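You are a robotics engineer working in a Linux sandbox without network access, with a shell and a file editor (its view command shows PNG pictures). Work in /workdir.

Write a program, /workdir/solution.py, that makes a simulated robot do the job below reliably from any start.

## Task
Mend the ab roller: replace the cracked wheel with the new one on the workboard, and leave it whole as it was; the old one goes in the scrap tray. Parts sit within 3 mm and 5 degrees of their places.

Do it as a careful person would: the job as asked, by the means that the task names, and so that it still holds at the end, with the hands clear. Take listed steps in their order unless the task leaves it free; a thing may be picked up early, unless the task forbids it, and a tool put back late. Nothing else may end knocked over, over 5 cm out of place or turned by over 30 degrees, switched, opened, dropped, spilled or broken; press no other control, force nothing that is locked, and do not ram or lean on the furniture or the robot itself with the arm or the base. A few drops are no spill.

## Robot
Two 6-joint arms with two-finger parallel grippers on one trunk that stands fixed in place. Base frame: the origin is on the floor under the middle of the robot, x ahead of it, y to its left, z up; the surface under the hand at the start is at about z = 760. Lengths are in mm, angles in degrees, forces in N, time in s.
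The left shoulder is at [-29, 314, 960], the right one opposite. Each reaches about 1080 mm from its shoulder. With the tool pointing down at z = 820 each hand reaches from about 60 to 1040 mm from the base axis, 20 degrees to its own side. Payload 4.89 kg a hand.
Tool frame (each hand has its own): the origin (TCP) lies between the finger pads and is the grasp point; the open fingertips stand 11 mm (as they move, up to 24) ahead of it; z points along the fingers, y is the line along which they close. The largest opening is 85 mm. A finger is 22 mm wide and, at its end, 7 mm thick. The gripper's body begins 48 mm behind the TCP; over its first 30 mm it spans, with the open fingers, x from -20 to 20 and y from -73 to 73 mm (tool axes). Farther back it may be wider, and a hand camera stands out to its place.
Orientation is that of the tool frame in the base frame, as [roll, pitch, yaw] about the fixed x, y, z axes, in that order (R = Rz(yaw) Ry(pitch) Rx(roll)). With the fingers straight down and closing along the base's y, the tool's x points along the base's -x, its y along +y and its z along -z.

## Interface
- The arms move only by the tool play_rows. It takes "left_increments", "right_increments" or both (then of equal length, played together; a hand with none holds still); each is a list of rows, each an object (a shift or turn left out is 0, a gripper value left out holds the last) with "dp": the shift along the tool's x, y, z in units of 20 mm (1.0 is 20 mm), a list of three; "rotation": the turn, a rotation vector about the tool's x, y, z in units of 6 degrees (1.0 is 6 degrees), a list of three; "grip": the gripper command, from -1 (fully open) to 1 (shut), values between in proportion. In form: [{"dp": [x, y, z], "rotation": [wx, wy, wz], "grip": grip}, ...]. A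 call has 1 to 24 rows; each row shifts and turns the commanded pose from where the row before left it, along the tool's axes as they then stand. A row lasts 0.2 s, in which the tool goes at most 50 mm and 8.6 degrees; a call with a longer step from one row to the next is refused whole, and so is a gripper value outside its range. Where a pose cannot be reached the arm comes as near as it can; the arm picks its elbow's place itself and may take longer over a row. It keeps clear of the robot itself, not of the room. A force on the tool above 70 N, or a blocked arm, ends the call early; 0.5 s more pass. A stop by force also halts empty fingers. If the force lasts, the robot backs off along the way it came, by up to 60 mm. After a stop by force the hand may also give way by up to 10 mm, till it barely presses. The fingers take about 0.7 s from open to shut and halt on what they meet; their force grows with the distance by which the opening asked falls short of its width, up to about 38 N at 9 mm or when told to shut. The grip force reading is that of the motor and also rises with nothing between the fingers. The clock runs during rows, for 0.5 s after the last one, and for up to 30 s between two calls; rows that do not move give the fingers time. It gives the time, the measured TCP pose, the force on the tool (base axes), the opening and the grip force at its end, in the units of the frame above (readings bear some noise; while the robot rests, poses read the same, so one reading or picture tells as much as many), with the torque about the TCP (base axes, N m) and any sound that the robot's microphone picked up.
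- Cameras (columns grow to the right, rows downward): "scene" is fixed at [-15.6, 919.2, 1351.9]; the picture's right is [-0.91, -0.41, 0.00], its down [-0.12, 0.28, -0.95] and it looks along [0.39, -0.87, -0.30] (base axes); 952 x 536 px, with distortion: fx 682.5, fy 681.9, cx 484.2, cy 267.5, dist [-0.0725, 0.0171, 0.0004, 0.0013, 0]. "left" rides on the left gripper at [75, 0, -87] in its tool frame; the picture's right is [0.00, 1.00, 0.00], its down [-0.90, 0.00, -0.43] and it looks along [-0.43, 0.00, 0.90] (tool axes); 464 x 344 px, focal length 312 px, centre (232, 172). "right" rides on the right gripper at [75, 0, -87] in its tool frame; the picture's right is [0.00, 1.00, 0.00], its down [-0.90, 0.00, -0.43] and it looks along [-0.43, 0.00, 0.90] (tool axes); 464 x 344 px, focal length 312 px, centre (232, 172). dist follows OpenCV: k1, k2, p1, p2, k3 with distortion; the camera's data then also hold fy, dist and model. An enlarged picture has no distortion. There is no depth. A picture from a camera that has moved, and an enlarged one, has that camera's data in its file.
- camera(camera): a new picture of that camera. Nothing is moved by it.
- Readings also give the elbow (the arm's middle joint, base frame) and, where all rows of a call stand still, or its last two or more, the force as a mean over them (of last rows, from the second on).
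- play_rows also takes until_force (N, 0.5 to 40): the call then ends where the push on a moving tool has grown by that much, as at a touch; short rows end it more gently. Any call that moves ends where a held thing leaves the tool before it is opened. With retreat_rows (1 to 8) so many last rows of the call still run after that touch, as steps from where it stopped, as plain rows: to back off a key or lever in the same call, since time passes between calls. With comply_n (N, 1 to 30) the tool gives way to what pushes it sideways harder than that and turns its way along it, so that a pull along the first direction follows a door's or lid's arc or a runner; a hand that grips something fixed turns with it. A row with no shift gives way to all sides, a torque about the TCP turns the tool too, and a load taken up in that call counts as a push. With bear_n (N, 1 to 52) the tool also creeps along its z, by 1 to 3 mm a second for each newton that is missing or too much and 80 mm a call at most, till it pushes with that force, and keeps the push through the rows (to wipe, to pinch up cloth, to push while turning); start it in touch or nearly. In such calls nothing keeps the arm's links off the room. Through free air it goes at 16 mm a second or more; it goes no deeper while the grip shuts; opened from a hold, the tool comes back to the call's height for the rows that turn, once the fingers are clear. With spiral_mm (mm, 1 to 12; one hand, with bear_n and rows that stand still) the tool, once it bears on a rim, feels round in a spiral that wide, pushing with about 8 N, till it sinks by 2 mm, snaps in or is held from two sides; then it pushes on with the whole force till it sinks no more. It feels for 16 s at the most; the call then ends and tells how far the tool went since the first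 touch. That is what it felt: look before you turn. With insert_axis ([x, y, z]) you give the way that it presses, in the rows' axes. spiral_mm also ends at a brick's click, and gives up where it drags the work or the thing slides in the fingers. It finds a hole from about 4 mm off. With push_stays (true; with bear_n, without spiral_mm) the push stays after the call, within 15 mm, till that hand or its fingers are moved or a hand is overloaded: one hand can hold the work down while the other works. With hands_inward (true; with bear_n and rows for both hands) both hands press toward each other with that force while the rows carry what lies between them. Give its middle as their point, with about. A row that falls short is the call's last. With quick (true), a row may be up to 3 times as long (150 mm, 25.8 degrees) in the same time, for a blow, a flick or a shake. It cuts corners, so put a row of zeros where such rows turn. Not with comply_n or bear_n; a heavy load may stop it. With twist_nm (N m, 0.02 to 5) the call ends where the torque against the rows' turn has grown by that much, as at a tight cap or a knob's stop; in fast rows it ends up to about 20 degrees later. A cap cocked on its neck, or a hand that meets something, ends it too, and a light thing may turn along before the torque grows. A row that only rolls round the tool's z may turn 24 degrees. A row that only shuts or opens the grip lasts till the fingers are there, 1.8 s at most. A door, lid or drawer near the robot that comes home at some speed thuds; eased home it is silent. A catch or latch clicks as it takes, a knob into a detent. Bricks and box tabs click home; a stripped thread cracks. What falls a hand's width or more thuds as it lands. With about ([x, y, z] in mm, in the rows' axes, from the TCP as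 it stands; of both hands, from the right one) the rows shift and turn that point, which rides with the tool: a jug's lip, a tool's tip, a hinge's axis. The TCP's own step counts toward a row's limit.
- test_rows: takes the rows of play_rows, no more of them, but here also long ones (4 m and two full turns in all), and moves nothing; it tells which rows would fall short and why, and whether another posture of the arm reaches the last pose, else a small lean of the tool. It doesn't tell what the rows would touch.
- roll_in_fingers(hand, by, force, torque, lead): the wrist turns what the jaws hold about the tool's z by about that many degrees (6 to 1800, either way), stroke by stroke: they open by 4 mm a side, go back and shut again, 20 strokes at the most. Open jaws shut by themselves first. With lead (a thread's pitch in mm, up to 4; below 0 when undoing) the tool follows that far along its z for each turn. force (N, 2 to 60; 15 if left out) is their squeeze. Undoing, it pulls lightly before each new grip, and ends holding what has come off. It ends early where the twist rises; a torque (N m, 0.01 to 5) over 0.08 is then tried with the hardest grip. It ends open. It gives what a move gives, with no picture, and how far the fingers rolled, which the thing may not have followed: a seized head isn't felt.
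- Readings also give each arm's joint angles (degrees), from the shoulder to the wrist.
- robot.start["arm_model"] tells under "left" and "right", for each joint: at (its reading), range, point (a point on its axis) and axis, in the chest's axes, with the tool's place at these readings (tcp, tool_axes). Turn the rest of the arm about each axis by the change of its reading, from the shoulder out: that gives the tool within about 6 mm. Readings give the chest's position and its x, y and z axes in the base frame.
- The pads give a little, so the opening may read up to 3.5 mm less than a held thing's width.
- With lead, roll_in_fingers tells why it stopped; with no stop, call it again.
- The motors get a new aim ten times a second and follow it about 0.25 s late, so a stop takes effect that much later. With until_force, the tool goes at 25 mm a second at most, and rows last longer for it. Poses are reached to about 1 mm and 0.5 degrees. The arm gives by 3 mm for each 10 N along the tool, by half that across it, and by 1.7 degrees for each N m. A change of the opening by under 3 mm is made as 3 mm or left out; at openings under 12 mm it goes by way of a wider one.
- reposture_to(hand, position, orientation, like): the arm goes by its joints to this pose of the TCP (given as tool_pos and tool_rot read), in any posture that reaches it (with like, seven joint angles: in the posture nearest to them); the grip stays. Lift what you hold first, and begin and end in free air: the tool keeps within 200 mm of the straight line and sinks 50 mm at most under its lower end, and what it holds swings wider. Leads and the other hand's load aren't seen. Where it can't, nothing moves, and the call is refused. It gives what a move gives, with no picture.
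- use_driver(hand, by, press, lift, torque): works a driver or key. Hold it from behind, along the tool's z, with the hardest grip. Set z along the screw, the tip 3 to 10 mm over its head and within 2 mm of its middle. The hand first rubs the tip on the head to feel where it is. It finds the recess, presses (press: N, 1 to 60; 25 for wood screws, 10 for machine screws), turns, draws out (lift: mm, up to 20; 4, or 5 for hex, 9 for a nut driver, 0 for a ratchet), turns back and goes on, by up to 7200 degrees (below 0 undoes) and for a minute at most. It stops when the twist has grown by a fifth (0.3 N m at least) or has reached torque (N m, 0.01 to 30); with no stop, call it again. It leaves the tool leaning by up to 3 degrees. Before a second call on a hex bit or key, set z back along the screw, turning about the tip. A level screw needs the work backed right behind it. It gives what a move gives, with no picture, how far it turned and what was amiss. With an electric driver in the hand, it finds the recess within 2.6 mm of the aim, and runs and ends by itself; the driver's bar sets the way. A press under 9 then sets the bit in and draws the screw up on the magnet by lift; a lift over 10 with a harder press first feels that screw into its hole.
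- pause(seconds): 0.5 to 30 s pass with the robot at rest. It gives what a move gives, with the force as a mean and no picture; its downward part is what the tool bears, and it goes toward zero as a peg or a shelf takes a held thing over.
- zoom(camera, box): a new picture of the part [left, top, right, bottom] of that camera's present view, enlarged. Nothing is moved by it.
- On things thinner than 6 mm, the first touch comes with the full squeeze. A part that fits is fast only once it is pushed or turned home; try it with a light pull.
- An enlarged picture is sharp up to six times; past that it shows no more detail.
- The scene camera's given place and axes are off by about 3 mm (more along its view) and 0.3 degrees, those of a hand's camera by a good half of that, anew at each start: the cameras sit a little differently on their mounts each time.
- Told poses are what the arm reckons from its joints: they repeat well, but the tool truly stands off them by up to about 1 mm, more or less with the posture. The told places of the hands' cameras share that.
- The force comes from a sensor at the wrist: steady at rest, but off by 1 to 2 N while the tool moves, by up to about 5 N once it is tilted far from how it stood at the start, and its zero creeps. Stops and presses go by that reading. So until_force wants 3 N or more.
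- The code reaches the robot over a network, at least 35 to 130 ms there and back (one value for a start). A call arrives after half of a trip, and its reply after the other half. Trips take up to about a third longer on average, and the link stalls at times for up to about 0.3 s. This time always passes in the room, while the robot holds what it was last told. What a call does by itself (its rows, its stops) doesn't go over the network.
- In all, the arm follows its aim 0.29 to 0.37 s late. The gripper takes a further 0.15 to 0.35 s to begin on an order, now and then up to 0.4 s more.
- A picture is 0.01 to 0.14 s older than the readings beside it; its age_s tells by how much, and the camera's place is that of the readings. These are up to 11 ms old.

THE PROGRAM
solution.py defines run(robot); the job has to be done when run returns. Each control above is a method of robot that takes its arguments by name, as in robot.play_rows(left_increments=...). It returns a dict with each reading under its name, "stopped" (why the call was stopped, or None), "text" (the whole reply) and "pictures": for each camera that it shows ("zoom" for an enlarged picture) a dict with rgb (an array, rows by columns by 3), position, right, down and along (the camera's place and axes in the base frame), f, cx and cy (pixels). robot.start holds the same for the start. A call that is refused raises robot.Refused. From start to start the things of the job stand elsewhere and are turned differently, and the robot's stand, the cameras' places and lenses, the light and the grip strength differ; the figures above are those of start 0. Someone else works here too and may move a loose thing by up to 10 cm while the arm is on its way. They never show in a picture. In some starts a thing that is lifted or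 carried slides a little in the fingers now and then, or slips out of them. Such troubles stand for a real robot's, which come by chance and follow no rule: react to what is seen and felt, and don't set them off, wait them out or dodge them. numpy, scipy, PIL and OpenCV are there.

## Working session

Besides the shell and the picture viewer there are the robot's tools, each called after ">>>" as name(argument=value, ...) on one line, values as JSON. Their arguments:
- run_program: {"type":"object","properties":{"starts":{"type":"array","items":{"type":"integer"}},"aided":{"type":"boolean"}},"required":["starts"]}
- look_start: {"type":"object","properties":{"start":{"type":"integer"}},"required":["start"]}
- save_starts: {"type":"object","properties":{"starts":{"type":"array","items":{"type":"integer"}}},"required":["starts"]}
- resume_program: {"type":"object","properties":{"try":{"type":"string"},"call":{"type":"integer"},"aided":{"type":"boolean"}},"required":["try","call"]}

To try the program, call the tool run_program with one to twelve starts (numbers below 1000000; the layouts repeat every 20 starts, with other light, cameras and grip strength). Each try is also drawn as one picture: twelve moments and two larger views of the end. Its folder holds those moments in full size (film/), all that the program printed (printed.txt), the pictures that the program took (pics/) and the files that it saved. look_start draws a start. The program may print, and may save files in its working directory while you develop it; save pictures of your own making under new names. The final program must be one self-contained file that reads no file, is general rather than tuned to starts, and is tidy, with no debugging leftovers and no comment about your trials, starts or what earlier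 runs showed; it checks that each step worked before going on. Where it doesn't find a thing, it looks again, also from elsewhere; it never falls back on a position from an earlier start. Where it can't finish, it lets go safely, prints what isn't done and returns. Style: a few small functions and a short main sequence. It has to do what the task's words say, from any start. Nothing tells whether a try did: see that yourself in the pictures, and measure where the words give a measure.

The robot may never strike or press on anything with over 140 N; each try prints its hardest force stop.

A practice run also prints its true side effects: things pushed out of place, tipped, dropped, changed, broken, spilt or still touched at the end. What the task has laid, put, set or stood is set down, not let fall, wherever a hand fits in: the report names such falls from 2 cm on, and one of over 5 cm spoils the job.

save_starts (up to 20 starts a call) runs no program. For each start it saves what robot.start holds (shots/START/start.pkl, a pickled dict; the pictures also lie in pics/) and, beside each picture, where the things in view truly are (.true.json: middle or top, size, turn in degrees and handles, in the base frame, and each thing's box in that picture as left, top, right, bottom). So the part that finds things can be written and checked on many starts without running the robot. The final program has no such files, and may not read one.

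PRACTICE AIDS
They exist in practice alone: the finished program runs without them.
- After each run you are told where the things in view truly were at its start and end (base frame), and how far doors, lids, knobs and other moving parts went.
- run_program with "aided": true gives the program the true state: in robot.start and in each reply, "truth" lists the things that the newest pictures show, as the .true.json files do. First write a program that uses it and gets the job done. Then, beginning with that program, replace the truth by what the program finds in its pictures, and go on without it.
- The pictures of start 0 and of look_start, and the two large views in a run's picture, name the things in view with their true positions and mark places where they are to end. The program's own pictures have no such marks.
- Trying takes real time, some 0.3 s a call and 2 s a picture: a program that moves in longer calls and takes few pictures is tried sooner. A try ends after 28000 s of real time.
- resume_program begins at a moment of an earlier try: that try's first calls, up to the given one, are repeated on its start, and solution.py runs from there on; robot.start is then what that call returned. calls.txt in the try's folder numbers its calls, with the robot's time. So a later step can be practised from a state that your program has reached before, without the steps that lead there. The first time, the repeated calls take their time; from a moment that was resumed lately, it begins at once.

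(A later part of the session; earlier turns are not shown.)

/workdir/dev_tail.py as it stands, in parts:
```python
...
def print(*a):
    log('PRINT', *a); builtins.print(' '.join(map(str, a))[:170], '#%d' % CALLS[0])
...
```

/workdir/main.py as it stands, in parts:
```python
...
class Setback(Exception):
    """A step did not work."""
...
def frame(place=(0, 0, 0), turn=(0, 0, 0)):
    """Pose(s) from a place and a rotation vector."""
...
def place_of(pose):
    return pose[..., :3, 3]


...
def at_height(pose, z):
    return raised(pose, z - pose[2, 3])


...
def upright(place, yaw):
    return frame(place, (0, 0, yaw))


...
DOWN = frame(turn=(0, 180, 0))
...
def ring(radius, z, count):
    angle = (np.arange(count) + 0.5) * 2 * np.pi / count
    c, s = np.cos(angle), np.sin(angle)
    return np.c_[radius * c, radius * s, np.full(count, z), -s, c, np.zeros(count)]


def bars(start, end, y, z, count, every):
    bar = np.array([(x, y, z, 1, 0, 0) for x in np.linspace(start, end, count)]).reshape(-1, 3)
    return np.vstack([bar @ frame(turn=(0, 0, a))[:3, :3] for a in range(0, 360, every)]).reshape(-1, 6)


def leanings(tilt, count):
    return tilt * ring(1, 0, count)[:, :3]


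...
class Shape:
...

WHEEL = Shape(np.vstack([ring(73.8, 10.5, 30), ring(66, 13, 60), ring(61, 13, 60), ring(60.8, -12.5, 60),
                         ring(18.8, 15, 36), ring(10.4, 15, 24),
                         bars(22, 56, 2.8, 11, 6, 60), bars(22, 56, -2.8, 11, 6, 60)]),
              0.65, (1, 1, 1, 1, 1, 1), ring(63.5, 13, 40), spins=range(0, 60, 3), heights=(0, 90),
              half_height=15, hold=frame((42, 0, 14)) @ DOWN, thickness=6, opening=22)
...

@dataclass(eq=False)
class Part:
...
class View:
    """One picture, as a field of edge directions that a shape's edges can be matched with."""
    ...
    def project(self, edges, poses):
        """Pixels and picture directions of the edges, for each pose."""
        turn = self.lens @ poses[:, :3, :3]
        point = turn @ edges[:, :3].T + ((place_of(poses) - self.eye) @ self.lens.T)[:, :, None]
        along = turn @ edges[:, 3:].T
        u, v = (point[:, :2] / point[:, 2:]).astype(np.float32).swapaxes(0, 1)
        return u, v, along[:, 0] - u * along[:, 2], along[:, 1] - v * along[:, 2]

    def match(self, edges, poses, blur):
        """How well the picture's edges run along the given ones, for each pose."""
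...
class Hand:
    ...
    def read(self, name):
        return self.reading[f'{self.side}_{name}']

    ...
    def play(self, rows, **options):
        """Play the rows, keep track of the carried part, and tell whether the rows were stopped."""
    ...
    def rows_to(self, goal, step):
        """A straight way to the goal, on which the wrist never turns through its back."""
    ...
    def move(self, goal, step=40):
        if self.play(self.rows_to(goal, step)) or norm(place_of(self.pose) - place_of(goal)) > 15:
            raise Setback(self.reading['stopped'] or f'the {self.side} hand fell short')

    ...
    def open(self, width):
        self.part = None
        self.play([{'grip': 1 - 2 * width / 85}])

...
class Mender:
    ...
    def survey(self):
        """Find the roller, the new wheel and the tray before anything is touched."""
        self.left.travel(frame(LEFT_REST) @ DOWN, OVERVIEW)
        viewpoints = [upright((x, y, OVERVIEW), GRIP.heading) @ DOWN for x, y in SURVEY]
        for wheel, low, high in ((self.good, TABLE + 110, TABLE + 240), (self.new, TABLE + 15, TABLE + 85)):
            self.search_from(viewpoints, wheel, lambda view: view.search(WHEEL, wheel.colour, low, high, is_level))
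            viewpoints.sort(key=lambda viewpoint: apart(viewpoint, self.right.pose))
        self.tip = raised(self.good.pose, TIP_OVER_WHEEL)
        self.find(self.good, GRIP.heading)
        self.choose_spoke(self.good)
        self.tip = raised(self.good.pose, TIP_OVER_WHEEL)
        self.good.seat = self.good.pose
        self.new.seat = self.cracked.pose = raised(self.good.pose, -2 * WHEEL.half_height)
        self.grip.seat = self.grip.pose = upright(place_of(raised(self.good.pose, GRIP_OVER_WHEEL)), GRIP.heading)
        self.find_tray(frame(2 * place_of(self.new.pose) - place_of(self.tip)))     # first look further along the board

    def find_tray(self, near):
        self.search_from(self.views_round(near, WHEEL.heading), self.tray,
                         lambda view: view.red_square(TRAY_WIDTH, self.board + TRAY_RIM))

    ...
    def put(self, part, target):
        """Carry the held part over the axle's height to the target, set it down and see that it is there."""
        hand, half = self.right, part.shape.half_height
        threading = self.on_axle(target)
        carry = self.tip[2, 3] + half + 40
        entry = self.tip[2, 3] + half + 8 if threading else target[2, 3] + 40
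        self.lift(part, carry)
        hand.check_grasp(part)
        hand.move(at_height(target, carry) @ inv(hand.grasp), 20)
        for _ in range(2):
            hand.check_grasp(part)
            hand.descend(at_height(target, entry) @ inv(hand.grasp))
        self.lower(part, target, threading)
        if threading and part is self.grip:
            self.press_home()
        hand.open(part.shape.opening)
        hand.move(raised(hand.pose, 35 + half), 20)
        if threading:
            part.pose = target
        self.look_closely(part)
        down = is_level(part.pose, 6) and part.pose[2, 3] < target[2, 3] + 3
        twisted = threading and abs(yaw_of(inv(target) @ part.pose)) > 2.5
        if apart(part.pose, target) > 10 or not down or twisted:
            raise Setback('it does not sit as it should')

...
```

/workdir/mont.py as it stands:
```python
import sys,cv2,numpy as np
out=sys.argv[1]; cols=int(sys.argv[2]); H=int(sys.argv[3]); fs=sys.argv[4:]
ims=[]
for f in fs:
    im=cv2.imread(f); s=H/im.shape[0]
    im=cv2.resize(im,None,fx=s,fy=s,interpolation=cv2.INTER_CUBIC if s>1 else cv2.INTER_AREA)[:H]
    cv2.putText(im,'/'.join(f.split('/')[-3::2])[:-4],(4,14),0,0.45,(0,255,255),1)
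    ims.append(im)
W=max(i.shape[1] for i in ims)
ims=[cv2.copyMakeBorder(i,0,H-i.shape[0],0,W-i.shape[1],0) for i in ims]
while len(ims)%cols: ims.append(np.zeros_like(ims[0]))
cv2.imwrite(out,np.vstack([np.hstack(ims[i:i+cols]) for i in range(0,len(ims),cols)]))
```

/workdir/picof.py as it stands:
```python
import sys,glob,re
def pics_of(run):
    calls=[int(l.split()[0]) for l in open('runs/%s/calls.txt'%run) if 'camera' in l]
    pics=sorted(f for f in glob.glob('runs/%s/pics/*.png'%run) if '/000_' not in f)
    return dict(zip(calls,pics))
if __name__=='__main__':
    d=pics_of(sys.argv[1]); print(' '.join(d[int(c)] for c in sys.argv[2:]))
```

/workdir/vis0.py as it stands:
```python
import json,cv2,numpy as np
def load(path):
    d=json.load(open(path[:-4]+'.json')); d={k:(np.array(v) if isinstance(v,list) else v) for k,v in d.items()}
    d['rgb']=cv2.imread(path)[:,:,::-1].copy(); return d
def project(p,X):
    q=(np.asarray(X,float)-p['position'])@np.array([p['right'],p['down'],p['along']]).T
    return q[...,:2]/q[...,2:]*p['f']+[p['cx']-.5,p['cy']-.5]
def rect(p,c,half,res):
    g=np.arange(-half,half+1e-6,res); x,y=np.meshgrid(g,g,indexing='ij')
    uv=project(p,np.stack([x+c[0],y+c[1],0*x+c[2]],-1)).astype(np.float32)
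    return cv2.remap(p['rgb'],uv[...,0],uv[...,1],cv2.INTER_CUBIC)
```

View /workdir/runs/019_start49/film.png

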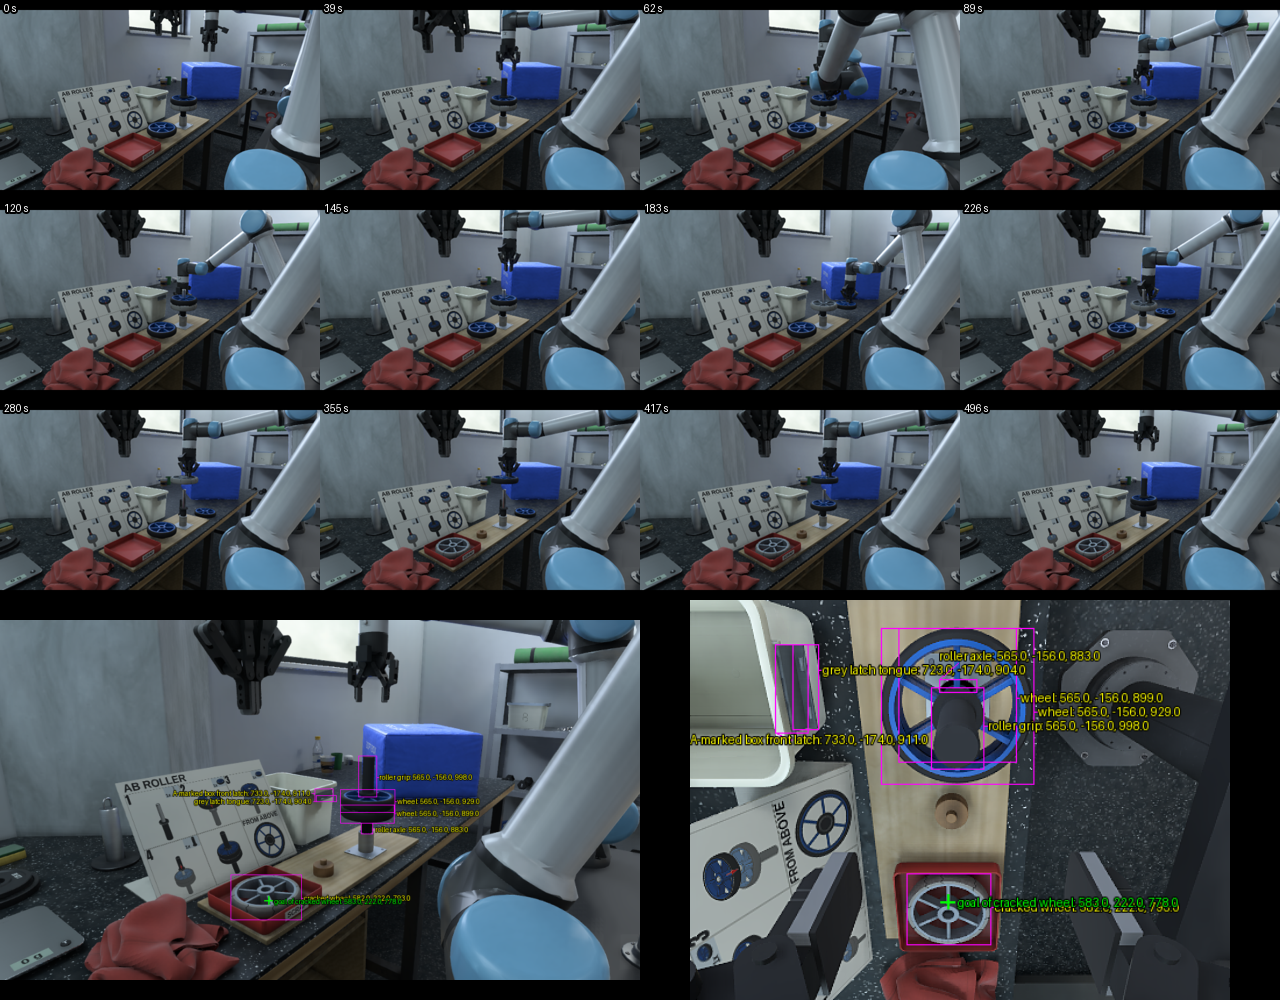

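```bash
cd /workdir; python3 - <<'E'
import json,glob,numpy as np
for k in range(20):
    T={}
    for f in glob.glob('shots/%d/pics/*.true.json'%k):
        d=json.load(open(f)); d=d if isinstance(d,list) else d.get('things',d)
        for t in d:
            T[t['name']]=t.get('centre',t.get('top'))
    a=T.get('roller grip') or T.get('roller axle'); a=np.array(a[:2])
    sh=np.array([-29,-314])
    print(k,a,'tray hold %.0f'%np.linalg.norm(a+(18,335)-sh),'view %.0f'%np.linalg.norm(a+(18,402)-sh),'grip park %.0f'%np.linalg.norm(a+(105,-155)-sh),'wheel park %.0f'%np.linalg.norm(a+(0,-332)-sh))
E
grep -n -B3 -A3 "tray" runs/019_start49/log.txt | sed -n 8,60p | cut -c1-170; sed -n '/^put cracked/,/^on_seat/p' runs/019_start49/log.txt | tail -32 | cut -c1-150
```

```text
0 [ 465. -355.] tray hold 590 view 626 grip park 630 wheel park 619
1 [ 615. -305.] tray hold 746 view 779 grip park 763 wheel park 720
2 [ 565. -205.] tray hold 756 view 797 grip park 701 wheel park 634
3 [ 465. -205.] tray hold 678 view 723 grip park 601 wheel park 542
4 [ 565. -305.] tray hold 702 view 737 grip park 714 wheel park 676
5 [ 565. -305.] tray hold 702 view 737 grip park 714 wheel park 676
6 [ 465. -255.] tray hold 646 view 689 grip park 607 wheel park 564
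7 [ 465. -305.] tray hold 617 view 657 grip park 617 wheel park 590
8 [ 515. -355.] tray hold 634 view 668 grip park 678 wheel park 660
9 [ 565. -155.] tray hold 786 view 830 grip park 699 wheel park 619
10 [ 665. -255.] tray hold 814 view 848 grip park 805 wheel park 746
11 [ 565. -255.] tray hold 728 view 766 grip park 706 wheel park 654
12 [ 615. -205.] tray hold 797 view 836 grip park 750 wheel park 682
13 [ 615. -305.] tray hold 746 view 779 grip park 763 wheel park 720
14 [ 565. -205.] tray hold 756 view 797 grip park 701 wheel park 634
15 [ 615. -205.] tray hold 797 view 836 grip park 750 wheel park 682
16 [ 615. -255.] tray hold 770 view 807 grip park 755 wheel park 699
17 [ 465. -155.] tray hold 711 view 760 grip park 599 wheel park 523
18 [ 465. -155.] tray hold 711 view 760 grip park 599 wheel park 523
19 [ 565. -255.] tray hold 728 view 766 grip park 706 wheel park 654
--
142-  #97 r n7   -> t195 [563.7, -486.4, 1107.3] [-179.9, -0.2, 90.2] F[-1.0, 0.1, -0.2] w22.0 
143-  #98 r n19   -> t199 [584.0, 226.9, 1104.0] [179.5, 0.0, 89.6] F[-1.3, -0.1, -0.1] w22.0 
144-  #99 picture
145:    tray [582.8 220.7 811.1] y0.0 t0.0 [-0.2 -1.3 33.1]
146-  #100 r n1   -> t200 [583.2, 227.3, 1103.7] [179.6, 0.0, 89.6] F[-1.2, -0.3, 0.3] w22.0 
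147-  #101 picture
148:    tray [582.8 221.1 811.1] y0.0 t0.0 [-0.2 -0.9 33.1]
149-take cracked wheel
150-  #102 r n1 0.48235294117647054  -> t202 [583.2, 227.3, 1103.8] [179.6, 0.0, 89.6] F[-1.4, -0.3, 0.3] w22.0 
151-  #103 r n9   -> t204 [565.6, -129.7, 1105.9] [180.0, -0.4, 90.1] F[-0.4, -0.3, -1.2] w22.0 
--
172-  #117 r n8   -> t236 [565.8, -198.5, 1107.3] [179.5, 0.3, 90.6] F[-1.3, -0.2, -0.4] w22.0 
173-  #118 r n12   -> t239 [581.2, 226.0, 1105.9] [180.0, 0.0, 90.1] F[-0.4, -0.2, -0.5] w22.0 
174-  #119 picture
175:    tray [582.9 221.1 811.1] y0.0 t0.0 [-0.1 -0.9 33.1]
176-  #120 r n1   -> t240 [580.6, 228.0, 1105.0] [179.9, -0.1, 90.1] F[-0.2, -0.1, -0.3] w22.0 
177-  #121 picture
178:    tray [583.  220.7 811.1] y0.0 t0.0 [-0.  -1.3 33.1]
179-take cracked wheel
180-  #122 r n1 0.48235294117647054  -> t241 [580.5, 228.0, 1105.2] [179.9, -0.1, 90.1] F[-0.4, -0.2, -0.4] w22.0 
181-  #123 r n9   -> t244 [566.5, -131.7, 1106.9] [179.9, -0.2, 90.1] F[-0.3, -0.2, -1.0] w22.0 
  #138 r n2   -> t273 [566.6, -198.5, 987.0] [-179.7, -0.2, 91.2] F[-0.2, -0.2, -3.1] w6.0 
  #139 r n3   -> t274 [566.7, -198.5, 987.0] [-179.7, -0.2, 91.3] F[-0.2, -0.1, -2.9] w6.0 
    load 2.3
  #140 r n2   -> t275 [566.4, -199.9, 1011.7] [-179.8, -0.1, 91.3] F[-0.6, 0.1, -2.0] w6.0 
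  #141 r n3   -> t277 [566.5, -199.8, 1012.0] [-179.8, -0.1, 91.3] F[-0.8, -0.1, -1.8] w6.0 
    load 1.2
  #142 r n2   -> t278 [567.1, -198.5, 1035.8] [-179.9, -0.1, 91.3] F[0.0, -0.5, -2.5] w6.0 
  #143 r n3   -> t279 [567.1, -198.4, 1035.7] [-179.8, -0.1, 91.3] F[-0.2, -0.3, -2.5] w6.0 
    load 1.9
  #144 r n2   -> t280 [567.0, -198.9, 1059.6] [179.9, 0.5, 91.3] F[-0.4, 0.4, -2.3] w6.0 
  #145 r n3   -> t282 [566.9, -198.9, 1060.1] [179.9, 0.4, 91.3] F[-0.6, 0.8, -2.1] w6.0 
    load 1.5
  #146 picture
    refine [ 567.1 -155.9 1047. ] y-88.7 t0.9 s0.95 err [ 1.1 -0.9  3. ] truth y-89.0 t0
  #147 r n19   -> t287 [581.1, 177.4, 1059.5] [-179.9, -0.5, 90.2] F[-0.1, 0.1, -2.2] w6.0 
  #148 picture
    refine [ 582.2  220.6 1046.6] y-89.8 t0.3 s0.98 err [ 1.2 -0.4  2.6] truth y-90.0 t0
  #149 r n24  {'until_force': 8} -> t293 [581.8, 178.9, 942.2] [179.7, -0.6, 90.2] F[-0.5, 0.3, -0.7] w6.0 
  #150 r n18  {'until_force': 8} -> t297 [582.6, 179.8, 854.3] [179.7, -0.6, 90.2] F[-0.4, 0.4, -1.7] w6.0 
  #151 picture
    refine [583.7 223.  841.9] y-89.8 t0.3 s1.11 err [ 1.7 -1.   2.9] truth y-90.0 t1
  #152 r n1  {'until_force': 8} -> t298 [581.7, 177.6, 853.5] [179.7, -0.5, 89.7] F[0.2, 0.2, -1.8] w6.0 
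lower cracked wheel
  #153 r n14  {'until_force': 5} -> t301 [582.2, 177.7, 808.5] [179.7, -0.6, 89.6] F[-0.5, -0.3, -0.3] w6.0 stopped in row 11 (right hand): the force 
  #154 picture
    refine [583.6 221.2 796.2] y-90.3 t0.3 s1.10 err [ 1.6 -0.8  3.2] truth y-90.0 t1
  #155 r n1 0.48235294117647054  -> t303 [582.0, 177.6, 808.5] [179.7, -0.6, 89.6] F[-1.5, -0.4, -0.8] w22.0 
  #156 r n3   -> t304 [582.1, 177.9, 858.7] [179.7, -0.6, 89.6] F[-0.7, -0.4, -0.8] w22.0 
  #157 r n1  {'until_force': 8} -> t305 [582.5, 179.2, 859.8] [179.8, 0.1, 89.6] F[-0.6, 0.0, -0.3] w22.0 
  #158 picture
    refine [583.7 221.1 795.7] y-90.5 t0.3 s1.28 err [ 1.7 -0.9  2.7] truth y-90.0 t0
on_seat new wheel
```

```bash
cd /workdir; grep -n -B2 "tray" runs/019_start50/log.txt | cut -c1-150; c=$(grep -B1 "tray" runs/019_start50/log.txt | grep picture | tr -dc '0-9\n' | xargs); python3 mont.py pics/m.png 3 344 $(python3 picof.py 019_start50 $c)
```

```text
11-  #8 r n23   -> t29 [686.4, 127.1, 1104.1] [179.8, 0.0, 95.8] F[-0.3, -0.4, -0.2] w85.1 
12-  #9 picture
13:    tray [680.2 122.9 809.1] y0.0 t0.0 [-2.8  0.9 31.1]
--
117-  #81 r n19   -> t172 [676.1, 136.9, 1107.7] [179.8, -0.3, 90.5] F[-0.4, -1.4, 0.0] w22.0 
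118-  #82 picture
119:    tray [680.2 124.1 809.1] y0.0 t0.0 [-2.8  2.1 31.1]
120-  #83 r n1   -> t173 [676.0, 138.9, 1105.8] [179.8, -0.3, 89.9] F[-0.3, -1.3, -0.4] w22.0 
121-  #84 picture
122:    tray [680.2 123.8 809.1] y0.0 t0.0 [-2.8  1.8 31.1]
```

View /workdir/pics/m.png

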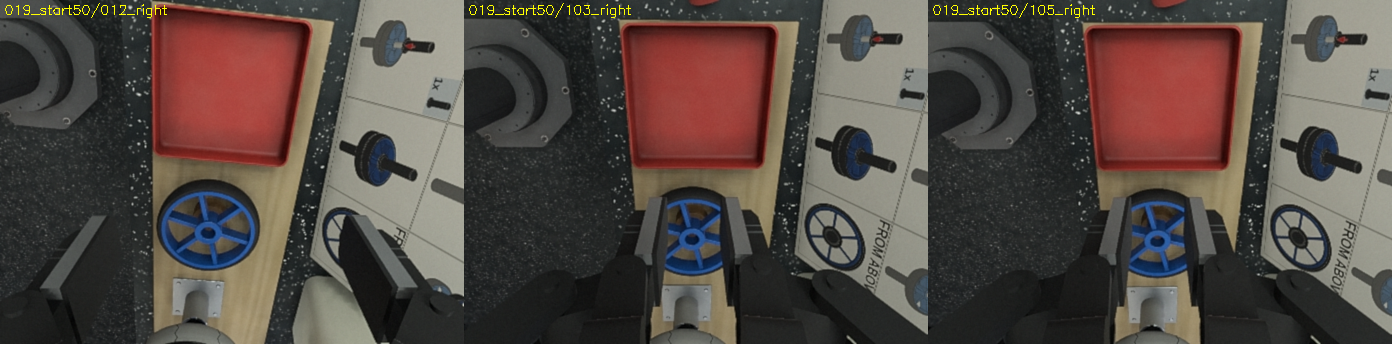

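```bash
cd /workdir; python3 - <<'E'
s=open('main.py').read()
def rep(a,b):
    global s
    assert s.count(a)==1,(s.count(a),a)
    s=s.replace(a,b)
rep("""def bars(start, end, y, z, count, every):
    bar = np.array([(x, y, z, 1, 0, 0) for x in np.linspace(start, end, count)]).reshape(-1, 3)
    return np.vstack([bar @ frame(turn=(0, 0, a))[:3, :3] for a in range(0, 360, every)]).reshape(-1, 6)
""","""def spokes(start, end, width, z):
    spoke = [(x, y, z, 1, 0, 0) for x in np.linspace(start, end, 6) for y in (-width / 2, width / 2)]
    turns = frame(turn=[(0, 0, angle) for angle in range(0, 360, 60)])[:, :3, :3]
    return (np.reshape(spoke, (-1, 3)) @ turns).reshape(-1, 6)
""")
a=s.index("WHEEL = Shape("); b=s.index("@dataclass(eq=False)")
s=s[:a]+'''WHEEL = Shape(edges=np.vstack([ring(73.8, 10.5, 30), ring(66, 13, 60), ring(61, 13, 60), ring(60.8, -12.5, 60),
                               ring(18.8, 15, 36), ring(10.4, 15, 24), spokes(22, 56, 5.6, 11)]),
              least_match=0.65, freedom=(1, 1, 1, 1, 1, 1), face=ring(63.5, 13, 40), spins=range(0, 60, 3),
              heights=(0, 90), half_height=15, hold=frame((42, 0, 14)) @ DOWN, thickness=6, opening=22)
LEANING_WHEEL = replace(WHEEL, postures=[(0, 0, 0), *leanings(25, 6), *leanings(50, 10)])
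GRIP = Shape(edges=np.vstack([ring(25.2, -50, 48), ring(16.5, 51, 24), ring(15, 53, 24)]),
             least_match=0.55, freedom=(1, 1, 1, 0, 0, 0), face=ring(8, 53, 12), heights=(38, 62),
             heading=90, half_height=53, hold=frame((0, 0, 18)) @ DOWN, thickness=34, opening=70)
HELD_GRIP = replace(GRIP, edges=GRIP.edges[(GRIP.edges[:, 2] < 0) | (GRIP.edges[:, 0] < -7)],
                    freedom=(1, 1, 1, 1, 1, 0))
AXLE_TIP = Shape(edges=np.vstack([ring(8.2, 0.4, 36), ring(10, -2.4, 36)]),
                 least_match=0.9, freedom=(1, 1, 0, 0, 0, 0))


'''+s[b:]
rep("""        hand.move(at_height(target, carry) @ inv(hand.grasp), 20)
""","""        if hand.play(hand.rows_to(at_height(target, carry) @ inv(hand.grasp), 20)):
            raise Setback('something is in the way')
""")
rep("""        self.find_tray(frame(2 * place_of(self.new.pose) - place_of(self.tip)))     # first look further along the board
""","""        further_along_the_board = frame(2 * place_of(self.new.pose) - place_of(self.tip))
        self.find_tray(further_along_the_board)
""")
open('main.py','w').write(s)
E
python3 - <<'E'
import sys; sys.path.insert(0,'/workdir')
import main, main_v2, numpy as np
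a=main.WHEEL.edges; b=main_v2.WHEEL.edges
print(a.shape,b.shape, np.abs(a[np.lexsort(a.round(3).T)]-b[np.lexsort(b.round(3).T)]).max())
E
awk 'length>120' main.py; python3 -m pyflakes main.py 2>&1 | head
(cat main.py dev_tail.py dev_drop.py; echo -e "SALT=2\ndef DROPS(g): return [2,5]") > solution.py
```

```text
(342, 6) (342, 6) 0.0
python3.13: No module named pyflakes
```

>>> run_program(starts=[51,52,53,54], aided=true)

```text
start 51: the program ran to its end; ended at 240 s after 120 calls; force stops 0; side effects: none; picture: runs/020_start51/film.png
truly, at the start (base frame, mm): wheel middle [575.0, -70.0, 814.0], turned -76.0 degrees; wheel middle [565.0, -255.0, 929.0], turned -90.0 degrees; roller grip middle [565.0, -255.0, 998.0], turned -90.0 degrees; cracked wheel middle [565.0, -255.0, 899.0], turned -90.0 degrees; scrap top [583.0, 122.0, 778.0], turned -90.0 degrees; roller axle middle [565.0, -255.0, 883.0], turned -90.0 degrees
truly, at the end (base frame, mm): wheel middle [575.0, -70.0, 814.0], turned -76.0 degrees; wheel middle [564.0, -255.0, 929.0], turned -90.0 degrees; roller grip middle [565.0, -255.0, 998.0], turned -90.0 degrees; cracked wheel middle [564.0, -255.0, 899.0], turned -90.0 degrees; scrap top [583.0, 122.0, 778.0], turned -90.0 degrees; roller axle middle [565.0, -255.0, 883.0], turned -90.0 degrees; grey latch tongue middle [723.0, -273.0, 904.0], turned to 0.0 degrees (shut 0.0, open 20.0); A-marked box front latch middle [733.0, -273.0, 911.0], turned to 165.0 degrees (shut 0.0, open 165.0); workboard middle [595.0, -115.0, 798.0], turned -90.0 degrees; A-marked box middle [874.0, -273.0, 848.0], turned 0.0 degrees
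truly, parts that move: A-marked box front latch turns from 0 (shut) to 165 (open) degrees: 165 at the start, 165 to 165 on the way, 165 at the end; grey latch tongue turns from 0 (shut) to 20 (open) degrees: 0 at the start, 0 to 0 on the way, 0 at the end
Setback with the grip: the left hand missed the spoke #22
Setback with the grip: the left hand missed the spoke #38
Setback with the grip: the left hand missed the spoke #54
Setback with the grip: the left hand missed the spoke #70
Setback with the grip: the left hand missed the spoke #86
Setback with the grip: the left hand missed the spoke #102
Setback with the grip: the left hand missed the spoke #118
Stopped: gave up on the grip. Not done: take the grip off, take the good wheel off, scrap the cracked wheel, fit the new wheel, refit the good wheel, refit the grip. #120

start 52: the program ran to its end; ended at 552 s after 285 calls; force stops 0; side effects: none; picture: runs/020_start52/film.png
truly, at the start (base frame, mm): wheel middle [625.0, -20.0, 814.0], turned -76.0 degrees; wheel middle [615.0, -205.0, 929.0], turned -90.0 degrees; roller grip middle [615.0, -205.0, 998.0], turned -90.0 degrees; cracked wheel middle [615.0, -205.0, 899.0], turned -90.0 degrees; scrap top [633.0, 172.0, 778.0], turned -90.0 degrees; roller axle middle [615.0, -205.0, 883.0], turned -90.0 degrees; grey latch tongue middle [773.0, -223.0, 904.0], turned to 0.0 degrees (shut 0.0, open 20.0)
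truly, at the end (base frame, mm): wheel middle [616.0, -206.0, 899.0], turned 150.0 degrees; wheel middle [616.0, -206.0, 929.0], turned -30.0 degrees; roller grip middle [615.0, -206.0, 998.0], turned -90.0 degrees; cracked wheel middle [631.0, 173.0, 793.0], turned -90.0 degrees; scrap top [633.0, 172.0, 778.0], turned -90.0 degrees; A-marked box front latch middle [783.0, -223.0, 911.0], turned to 165.0 degrees (shut 0.0, open 165.0); grey latch tongue middle [773.0, -223.0, 904.0], turned to 0.0 degrees (shut 0.0, open 20.0); roller axle middle [615.0, -206.0, 883.0], turned -91.0 degrees
truly, parts that move: grey latch tongue turns from 0 (shut) to 20 (open) degrees: 0 at the start, 0 to 0 on the way, 0 at the end; A-marked box front latch turns from 0 (shut) to 165 (open) degrees: 165 at the start, 165 to 165 on the way, 165 at the end; collar grip turns from 0 (shut) to 40 (open) degrees: -0 at the start, -0 to -0 on the way, -0 at the end; kitchen scale tare button slides from 0 (shut) to 2 (open) mm: -0 at the start, -0 to -0 on the way, -0 at the end
Setback with the good wheel: it binds on the axle #62
DROP good wheel row 8/15 tilt 0.08
    [('wheel', [625, -20, 814], 0), ('wheel', [618, -370, 789], 0), ('cracked ', [616, -205, 899], 0)]
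Setback with the good wheel: it slipped out of the fingers #88
DROP new wheel row 4/10 tilt 0.09
    [('wheel', [619, -106, 802], 9), ('wheel', [621, -495, 775], 0), ('cracked ', [631, 173, 793], 0)]
Setback with the new wheel: it slipped out of the fingers #181
The ab roller is mended. #285

start 53: the program ran to its end; ended at 504 s after 269 calls; force stops 0; side effects: none; picture: runs/020_start53/film.png
truly, at the start (base frame, mm): wheel middle [625.0, -120.0, 814.0], turned -76.0 degrees; wheel middle [615.0, -305.0, 929.0], turned -90.0 degrees; roller grip middle [615.0, -305.0, 998.0], turned -90.0 degrees; cracked wheel middle [615.0, -305.0, 899.0], turned -90.0 degrees; scrap top [633.0, 72.0, 778.0], turned -90.0 degrees; roller axle middle [615.0, -305.0, 883.0], turned -90.0 degrees; grey latch tongue middle [773.0, -323.0, 904.0], turned to 0.0 degrees (shut 0.0, open 20.0); A-marked box front latch middle [783.0, -323.0, 911.0], turned to 165.0 degrees (shut 0.0, open 165.0)
truly, at the end (base frame, mm): wheel middle [614.0, -304.0, 899.0], turned -90.0 degrees; wheel middle [615.0, -305.0, 929.0], turned -90.0 degrees; roller grip middle [614.0, -305.0, 998.0], turned -90.0 degrees; cracked wheel middle [633.0, 72.0, 793.0], turned -90.0 degrees; scrap top [633.0, 72.0, 778.0], turned -90.0 degrees; A-marked box front latch middle [783.0, -323.0, 911.0], turned to 165.0 degrees (shut 0.0, open 165.0); grey latch tongue middle [773.0, -323.0, 904.0], turned to 0.0 degrees (shut 0.0, open 20.0); roller axle middle [614.0, -305.0, 883.0], turned -90.0 degrees
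truly, parts that move: grey latch tongue turns from 0 (shut) to 20 (open) degrees: 0 at the start, 0 to 0 on the way, 0 at the end; A-marked box front latch turns from 0 (shut) to 165 (open) degrees: 165 at the start, 165 to 165 on the way, 165 at the end; kitchen scale tare button slides from 0 (shut) to 2 (open) mm: -0 at the start, -0 to -0 on the way, -0 at the end
DROP cracked wheel row 17/19 tilt 0.13
    [('wheel', [625, -120, 814], 0), ('wheel', [617, -599, 775], 0), ('cracked ', [633, 52, 807], 12)]
Setback with the cracked wheel: it slipped out of the fingers #114
DROP good wheel row 6/15 tilt 0.52
    [('wheel', [616, -305, 899], 0), ('wheel', [619, -467, 789], 0), ('cracked ', [633, 72, 793], 0)]
Setback with the good wheel: it slipped out of the fingers #197
The ab roller is mended. #269

start 54: the program ran to its end; ended at 535 s after 270 calls; force stops 0; side effects: none; picture: runs/020_start54/film.png
truly, at the start (base frame, mm): wheel middle [575.0, -20.0, 814.0], turned -76.0 degrees; wheel middle [565.0, -205.0, 929.0], turned -90.0 degrees; roller grip middle [565.0, -205.0, 998.0], turned -90.0 degrees; cracked wheel middle [565.0, -205.0, 899.0], turned -90.0 degrees; scrap top [583.0, 172.0, 778.0], turned -90.0 degrees; A-marked box front latch middle [733.0, -224.0, 911.0], turned to 165.0 degrees (shut 0.0, open 165.0); grey latch tongue middle [723.0, -224.0, 904.0], turned to 0.0 degrees (shut 0.0, open 20.0); scrap tray middle [583.0, 172.0, 791.0], turned -90.0 degrees; roller axle middle [565.0, -205.0, 883.0], turned -90.0 degrees
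truly, at the end (base frame, mm): wheel middle [565.0, -204.0, 899.0], turned -90.0 degrees; wheel middle [564.0, -205.0, 929.0], turned 90.0 degrees; roller grip middle [564.0, -205.0, 998.0], turned -90.0 degrees; cracked wheel middle [582.0, 175.0, 793.0], turned -90.0 degrees; scrap top [583.0, 173.0, 778.0], turned -90.0 degrees; A-marked box front latch middle [733.0, -224.0, 911.0], turned to 165.0 degrees (shut 0.0, open 165.0); grey latch tongue middle [723.0, -224.0, 904.0], turned to 0.0 degrees (shut 0.0, open 20.0); roller axle middle [564.0, -205.0, 883.0], turned -90.0 degrees
truly, parts that move: A-marked box front latch turns from 0 (shut) to 165 (open) degrees: 165 at the start, 165 to 165 on the way, 165 at the end; grey latch tongue turns from 0 (shut) to 20 (open) degrees: 0 at the start, 0 to 0 on the way, 0 at the end; grey latch tongue turns from 0 (shut) to 20 (open) degrees: 0 at the start, 0 to 0 on the way, 0 at the end; grey latch tongue turns from 0 (shut) to 20 (open) degrees: 0 at the start, 0 to 0 on the way, 0 at the end; collar grip turns from 0 (shut) to 40 (open) degrees: -0 at the start, -0 to -0 on the way, -0 at the end; collar grip turns from 0 (shut) to 40 (open) degrees: -0 at the start, -0 to -0 on the way, -0 at the end; collar grip turns from 0 (shut) to 40 (open) degrees: -0 at the start, -0 to -0 on the way, -0 at the end; collar grip turns from 0 (shut) to 40 (open) degrees: -0 at the start, -0 to -0 on the way, -0 at the end
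DROP cracked wheel row 17/19 tilt 0.23
    [('wheel', [575, -20, 814], 0), ('wheel', [562, -499, 775], 0), ('cracked ', [585, 156, 806], 12)]
Setback with the cracked wheel: it slipped out of the fingers #116
DROP good wheel row 12/15 tilt 0.05
    [('wheel', [565, -204, 899], 0), ('wheel', [559, -367, 789], 180), ('cracked ', [582, 175, 793], 0)]
Setback with the good wheel: it slipped out of the fingers #199
The ab roller is mended. #270
```

```bash
cd /workdir; sed -n 1,60p runs/020_start51/log.txt | cut -c1-190; echo; grep -h -A4 "^pull_off" runs/0{16,17,18,19,20}*/log.txt | grep "until_force" | cut -c1-150
```

```text
  #1 l n9   -> t3 [379.9, 419.4, 1209.8] [-179.8, 0.1, -180.0] F[0.5, -0.1, 0.2] w85.1 
  #2 r n12   -> t6 [560.3, -329.8, 1210.1] [179.8, 0.0, -90.1] F[-0.5, -0.2, -0.6] w85.1 
  #3 picture
    search blue [ 562.  -257.3  931.3] y-70.7 t0.3 s0.83 err [-3.  -2.3  2.3] truth y-90.0 t0 4.4s
  #4 picture
    search blue [571.8 -73.9 817.7] y-76.0 t0.7 s1.08 err [-3.2 -3.9  3.7] truth y-76.0 t0 1.9s
  #5 r n3   -> t12 [561.8, -282.5, 1106.8] [-179.9, 0.0, -90.1] F[0.0, -0.3, 0.5] w85.1 
  #6 picture
    search blue [ 562.4 -257.1  931.4] y-72.6 t0.2 s0.84 err [-2.6 -2.1  2.4] truth y-90.0 t0 13.8s
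  #7 r n23   -> t26 [579.7, 134.2, 1106.3] [-179.9, 0.3, 90.3] F[-0.2, -0.6, -0.2] w85.1 
  #8 picture
    tray [585.2 124.3 810.4] y0.0 t0.0 [ 2.2  2.3 32.4]
take grip
  #9 r n1 -0.6470588235294117  -> t27 [579.6, 134.2, 1106.4] [-179.9, 0.2, 90.3] F[0.4, -0.4, -0.3] w70.4 
  #10 r n23   -> t33 [561.4, -282.3, 1104.6] [-179.8, 0.1, -90.2] F[0.0, 0.2, 0.0] w70.4 
  #11 picture
    search grey [ 563.1 -257.4 1000.8] y90.0 t0.0 s1.00 err [-1.9 -2.4  2.8] truth y-90.0 t0 0.5s
  #12 r n1   -> t34 [562.9, -257.2, 1107.0] [179.9, 0.1, -89.9] F[0.0, -0.5, 0.1] w70.4 
  #13 r n3   -> t36 [562.9, -257.3, 1106.9] [-180.0, 0.1, -90.0] F[-0.2, -0.5, 0.0] w70.4 
  #14 picture
    refine [ 563.  -256.8  999.4] y90.0 t0.0 s0.86 err [-2.  -1.8  1.4] truth y-90.0 t0
  #15 r n18  {'until_force': 8} -> t40 [563.5, -257.1, 1017.0] [-180.0, 0.1, -90.0] F[0.1, -0.1, 0.5] w70.4 
  #16 r n1 1.0  -> t43 [563.9, -257.1, 1017.3] [-179.9, 0.0, -90.0] F[1.3, -0.1, 0.2] w33.3 
pull_off
  #17 l n1 1.0  -> t45 [380.2, 419.6, 1209.8] [-180.0, 0.0, -180.0] F[0.0, -0.1, 0.1] w0.0 
  #18 l n17   -> t49 [449.8, -231.3, 1049.1] [-179.9, 39.9, 167.6] F[0.5, 0.0, -2.0] w0.0 
  #19 l n5   -> t51 [509.4, -245.1, 983.8] [-179.8, 40.0, 167.6] F[0.2, 0.2, -1.2] w0.0 
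  #20 l n6  {'until_force': 8} -> t53 [509.1, -245.3, 956.7] [179.9, 40.1, 167.0] F[0.6, 0.0, -1.4] w0.0 
  #21 l n3   -> t54 [449.7, -231.9, 1048.8] [179.7, 39.9, 167.3] F[0.7, 0.2, -1.4] w0.0 
  #22 l n17   -> t58 [379.9, 419.7, 1208.6] [-179.8, 0.3, 179.9] F[-0.3, 0.0, -0.4] w0.0 
PRINT Setback with the grip: the left hand missed the spoke
let_go grip
  #23 r n1 -0.6470588235294117  -> t60 [563.0, -256.8, 1017.5] [-179.9, -0.2, -90.0] F[-0.1, 0.0, 0.2] w70.1 
  #24 r n5   -> t62 [563.2, -257.0, 1106.1] [-179.9, -0.2, -90.0] F[-0.3, 0.0, -0.3] w70.1 
take grip
  #25 r n1 -0.6470588235294117  -> t63 [563.3, -257.0, 1105.9] [-179.9, -0.2, -90.0] F[-0.2, 0.0, -0.5] w70.1 
  #26 r n1   -> t64 [562.6, -282.1, 1106.5] [179.7, 0.2, -90.0] F[0.0, 0.3, 0.1] w70.1 
  #27 picture
    search grey [ 562.5 -257.3 1000.8] y90.0 t0.0 s1.02 err [-2.5 -2.3  2.8] truth y-90.0 t0 0.5s
  #28 r n1   -> t66 [562.8, -257.9, 1106.7] [-179.9, -0.3, -90.0] F[-0.4, -0.2, 0.1] w70.1 
  #29 r n3   -> t67 [562.8, -257.8, 1106.6] [-179.9, -0.2, -90.0] F[-0.3, -0.6, 0.2] w70.1 
  #30 picture
    refine [ 562.6 -256.5  999.4] y90.0 t0.0 s0.88 err [-2.4 -1.5  1.4] truth y-90.0 t0
  #31 r n18  {'until_force': 8} -> t72 [562.9, -256.6, 1017.0] [179.7, 0.1, -90.0] F[-0.2, 0.1, 0.3] w70.1 
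  #32 r n1 1.0  -> t73 [563.4, -256.3, 1017.3] [-179.9, 0.2, -90.0] F[1.7, -0.2, 1.9] w33.3 
pull_off
  #33 l n1 1.0  -> t74 [380.6, 420.2, 1208.7] [-179.9, 0.1, 179.9] F[-0.4, -0.5, -0.5] w0.0 
  #34 l n17   -> t78 [449.4, -231.7, 1049.6] [179.9, 39.8, 167.3] F[0.5, 0.1, -1.3] w0.0 
  #35 l n5   -> t80 [509.6, -245.4, 983.3] [-179.9, 40.2, 167.4] F[0.3, 0.6, -1.8] w0.0 
  #36 l n6  {'until_force': 8} -> t82 [509.5, -245.1, 956.8] [-179.9, 40.2, 167.4] F[0.6, 0.3, -1.8] w0.0 
  #37 l n3   -> t84 [449.5, -231.9, 1048.8] [179.9, 40.0, 167.2] F[0.8, 0.0, -2.1] w0.0 
  #38 l n17   -> t88 [378.1, 418.6, 1210.7] [-179.7, 0.1, -179.8] F[0.2, -0.4, -0.3] w0.0 
PRINT Setback with the grip: the left hand missed the spoke
let_go grip
  #39 r n1 -0.6470588235294117  -> t89 [562.7, -255.6, 1017.3] [179.8, -0.2, -90.0] F[0.0, -0.1, 0.2] w70.1 
  #40 r n5   -> t91 [562.1, -256.5, 1105.6] [179.9, -0.2, -90.0] F[0.1, -0.3, -0.6] w70.1 
take grip
  #41 r n1 -0.6470588235294117  -> t92 [562.2, -256.4, 1105.4] [179.9, -0.2, -90.0] F[-0.1, 0.0, -0.5] w70.1 
  #42 r n1   -> t93 [563.0, -281.7, 1107.1] [-179.8, 0.3, -90.0] F[-0.2, 0.2, -0.2] w70.1 
  #43 picture

  #21 l n6  {'until_force': 8} -> t39 [567.1, -176.3, 964.0] [179.8, 40.2, 149.9] F[-1.3, -2.5, 1.4] w0.0 stopped in row 6 (left hand): the force on t
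  #20 l n6  {'until_force': 8} -> t39 [568.9, -280.0, 963.5] [-179.8, 40.3, 150.1] F[0.5, -1.3, 2.1] w0.0 stopped in row 6 (left hand): the force on t
  #27 l n6  {'until_force': 8} -> t51 [517.2, -180.1, 964.3] [179.5, 39.8, 149.7] F[-1.2, -1.0, 4.4] w0.0 stopped in row 6 (left hand): the force on t
  #21 l n6  {'until_force': 8} -> t41 [567.7, -178.6, 963.9] [179.9, 40.2, 150.4] F[-0.3, 0.7, 2.7] w0.0 stopped in row 6 (left hand): the force on th
  #21 l n6  {'until_force': 8} -> t42 [567.2, -231.7, 963.3] [179.8, 40.5, 149.7] F[0.1, -0.5, 1.7] w0.0 stopped in row 6 (left hand): the force on th
  #26 l n6  {'until_force': 8} -> t57 [418.1, -127.6, 963.3] [-179.8, 40.3, 149.8] F[1.7, 0.0, 1.3] w0.0 stopped in row 6 (left hand): the force on th
  #28 l n6  {'until_force': 8} -> t62 [416.3, -126.2, 963.2] [179.9, 40.0, 149.9] F[-0.1, 0.5, 0.4] w0.0 stopped in row 6 (left hand): the force on th
  #20 l n6  {'until_force': 8} -> t40 [518.1, -227.4, 963.5] [-179.8, 40.3, 149.9] F[-1.5, -0.6, 3.1] w0.0 stopped in row 6 (left hand): the force on 
  #23 l n6  {'until_force': 8} -> t43 [415.7, -325.9, 963.7] [-179.8, 40.2, 150.3] F[2.2, -3.0, 2.1] w0.0 stopped in row 6 (left hand): the force on t
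  #19 l n6  {'until_force': 8} -> t50 [567.4, -278.3, 964.0] [180.0, 40.6, 150.3] F[0.9, 0.2, 1.0] w0.0 stopped in row 6 (left hand): the force on the
  #25 l n6  {'until_force': 8} -> t64 [515.6, -177.2, 963.7] [179.9, 40.0, 150.3] F[1.1, -1.1, -0.1] w0.0 stopped in row 6 (left hand): the force on t
  #25 l n6  {'until_force': 8} -> t66 [417.9, -175.9, 964.1] [-179.9, 40.2, 150.3] F[-1.6, -1.6, 0.5] w0.0 stopped in row 6 (left hand): the force on 
  #20 l n6  {'until_force': 8} -> t53 [518.3, -276.2, 963.3] [-179.7, 40.3, 150.0] F[1.7, -0.6, -0.1] w0.0 stopped in row 6 (left hand): the force on 
  #25 l n6  {'until_force': 8} -> t72 [517.2, -280.1, 963.7] [-179.8, 40.1, 150.4] F[0.2, -0.2, 2.5] w0.0 stopped in row 6 (left hand): the force on t
  #24 l n6  {'until_force': 8} -> t68 [417.4, -227.7, 963.6] [-179.9, 40.4, 150.3] F[-0.2, -1.1, 2.2] w0.0 stopped in row 6 (left hand): the force on 
  #22 l n6  {'until_force': 8} -> t56 [418.4, -275.7, 964.2] [-179.8, 40.0, 149.9] F[-2.1, 1.2, -0.7] w0.0 stopped in row 6 (left hand): the force on 
  #21 l n6  {'until_force': 8} -> t54 [467.4, -327.6, 963.1] [179.7, 40.1, 149.5] F[0.7, -0.1, 1.0] w0.0 stopped in row 6 (left hand): the force on th
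  #24 l n6  {'until_force': 8} -> t59 [515.7, -127.3, 963.7] [180.0, 40.7, 150.2] F[-1.0, -0.1, -0.1] w0.0 stopped in row 6 (left hand): the force on 
  #21 l n6  {'until_force': 8} -> t55 [618.8, -229.8, 964.2] [-179.7, 40.2, 150.6] F[0.2, -0.6, 2.4] w0.0 stopped in row 6 (left hand): the force on t
  #20 l n6  {'until_force': 8} -> t53 [509.1, -245.3, 956.7] [179.9, 40.1, 167.0] F[0.6, 0.0, -1.4] w0.0 
  #36 l n6  {'until_force': 8} -> t82 [509.5, -245.1, 956.8] [-179.9, 40.2, 167.4] F[0.6, 0.3, -1.8] w0.0 
  #52 l n6  {'until_force': 8} -> t112 [508.6, -245.6, 956.7] [-179.9, 40.2, 167.1] F[0.9, 0.2, -1.6] w0.0 
  #68 l n6  {'until_force': 8} -> t142 [508.5, -245.4, 956.8] [-179.7, 40.0, 167.6] F[0.6, 0.3, -1.5] w0.0 
  #84 l n6  {'until_force': 8} -> t172 [508.8, -245.6, 956.3] [-179.6, 40.0, 167.5] F[0.5, 0.6, -2.2] w0.0 
  #100 l n6  {'until_force': 8} -> t201 [509.0, -244.5, 956.7] [-179.8, 40.1, 167.3] F[0.8, 0.4, -1.6] w0.0 
  #116 l n6  {'until_force': 8} -> t231 [509.4, -245.1, 957.0] [179.7, 39.8, 167.2] F[0.3, 0.5, -1.8] w0.0 
  #22 l n6  {'until_force': 8} -> t52 [571.5, -177.6, 965.4] [179.8, 40.2, 150.2] F[-0.2, 0.4, 2.8] w0.0 stopped in row 6 (left hand): the force on th
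  #22 l n6  {'until_force': 8} -> t52 [569.4, -279.9, 963.3] [-179.8, 40.1, 150.4] F[1.7, -0.2, 0.2] w0.0 stopped in row 6 (left hand): the force on t
  #27 l n6  {'until_force': 8} -> t62 [516.3, -180.5, 963.3] [-179.9, 40.5, 149.9] F[-0.8, -1.4, 2.7] w0.0 stopped in row 6 (left hand): the force on 
```

```bash
cd /workdir; cat > t10.py <<'E'
from main import *
from vis0 import load
from picof import pics_of
P=pics_of('020_start51'); ims=[]
for c,pos in ((3,(562,-257.3,931.3)),(6,(562.4,-257.1,931.4))):
    v=View(load(P[c])); sp=np.arange(-120,-60,2.)
    for b in (2,1,.5):
        print(c,b,' '.join('%d:%.2f'%(a,s) for a,s in zip(sp,v.match(WHEEL.edges,upright(pos,0)@frame(turn=np.outer(sp,(0,0,1))),b))))
    for yaw in (None,-90,-72.6):
        im=cv2.resize(v.rgb[:,:,::-1].copy(),None,fx=3,fy=3,interpolation=cv2.INTER_CUBIC)
        u,w,_,_=v.project(WHEEL.edges,upright(pos,yaw or 0)[None])
        if yaw:
            for a,b in zip(u[0],w[0]): cv2.circle(im,(int((a+.5)*3),int((b+.5)*3)),1,(0,255,0),-1)
        cu,cv_=int(u.mean()*3),max(int(w.mean()*3),300)
        ims.append(im[cv_-300:cv_+300,cu-300:cu+300])
cv2.imwrite('pics/m.png',np.vstack([np.hstack(ims[:3]),np.hstack(ims[3:])]))
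E
python3 t10.py
```

```text
3 2 -120:0.45 -118:0.45 -116:0.45 -114:0.45 -112:0.45 -110:0.46 -108:0.46 -106:0.46 -104:0.46 -102:0.47 -100:0.47 -98:0.49 -96:0.50 -94:0.51 -92:0.53 -90:0.53 -88:0.53 -86:0.51 -84:0.49 -82:0.48 -80:0.47 -78:0.46 -76:0.46 -74:0.46 -72:0.46 -70:0.46 -68:0.46 -66:0.45 -64:0.45 -62:0.45
3 1 -120:0.60 -118:0.60 -116:0.60 -114:0.60 -112:0.61 -110:0.61 -108:0.61 -106:0.61 -104:0.61 -102:0.61 -100:0.63 -98:0.64 -96:0.65 -94:0.64 -92:0.69 -90:0.74 -88:0.69 -86:0.64 -84:0.64 -82:0.64 -80:0.62 -78:0.61 -76:0.61 -74:0.61 -72:0.61 -70:0.62 -68:0.61 -66:0.60 -64:0.60 -62:0.60
3 0.5 -120:0.78 -118:0.79 -116:0.79 -114:0.78 -112:0.81 -110:0.80 -108:0.80 -106:0.80 -104:0.81 -102:0.80 -100:0.83 -98:0.85 -96:0.84 -94:0.81 -92:0.89 -90:1.00 -88:0.90 -86:0.81 -84:0.83 -82:0.84 -80:0.83 -78:0.81 -76:0.81 -74:0.81 -72:0.81 -70:0.82 -68:0.82 -66:0.79 -64:0.79 -62:0.79
6 2 -120:0.44 -118:0.44 -116:0.44 -114:0.44 -112:0.44 -110:0.44 -108:0.44 -106:0.43 -104:0.44 -102:0.44 -100:0.45 -98:0.47 -96:0.48 -94:0.48 -92:0.51 -90:0.53 -88:0.51 -86:0.48 -84:0.48 -82:0.47 -80:0.46 -78:0.45 -76:0.45 -74:0.45 -72:0.44 -70:0.44 -68:0.44 -66:0.44 -64:0.44 -62:0.44
6 1 -120:0.64 -118:0.61 -116:0.63 -114:0.63 -112:0.61 -110:0.64 -108:0.62 -106:0.60 -104:0.63 -102:0.63 -100:0.63 -98:0.68 -96:0.67 -94:0.63 -92:0.71 -90:0.80 -88:0.70 -86:0.65 -84:0.67 -82:0.65 -80:0.67 -78:0.66 -76:0.63 -74:0.64 -72:0.63 -70:0.62 -68:0.64 -66:0.64 -64:0.61 -62:0.64
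6 0.5 -120:0.85 -118:0.81 -116:0.83 -114:0.84 -112:0.79 -110:0.84 -108:0.83 -106:0.78 -104:0.83 -102:0.84 -100:0.82 -98:0.89 -96:0.89 -94:0.80 -92:0.90 -90:1.08 -88:0.88 -86:0.84 -84:0.87 -82:0.84 -80:0.89 -78:0.87 -76:0.82 -74:0.84 -72:0.83 -70:0.81 -68:0.85 -66:0.85 -64:0.80 -62:0.84
```

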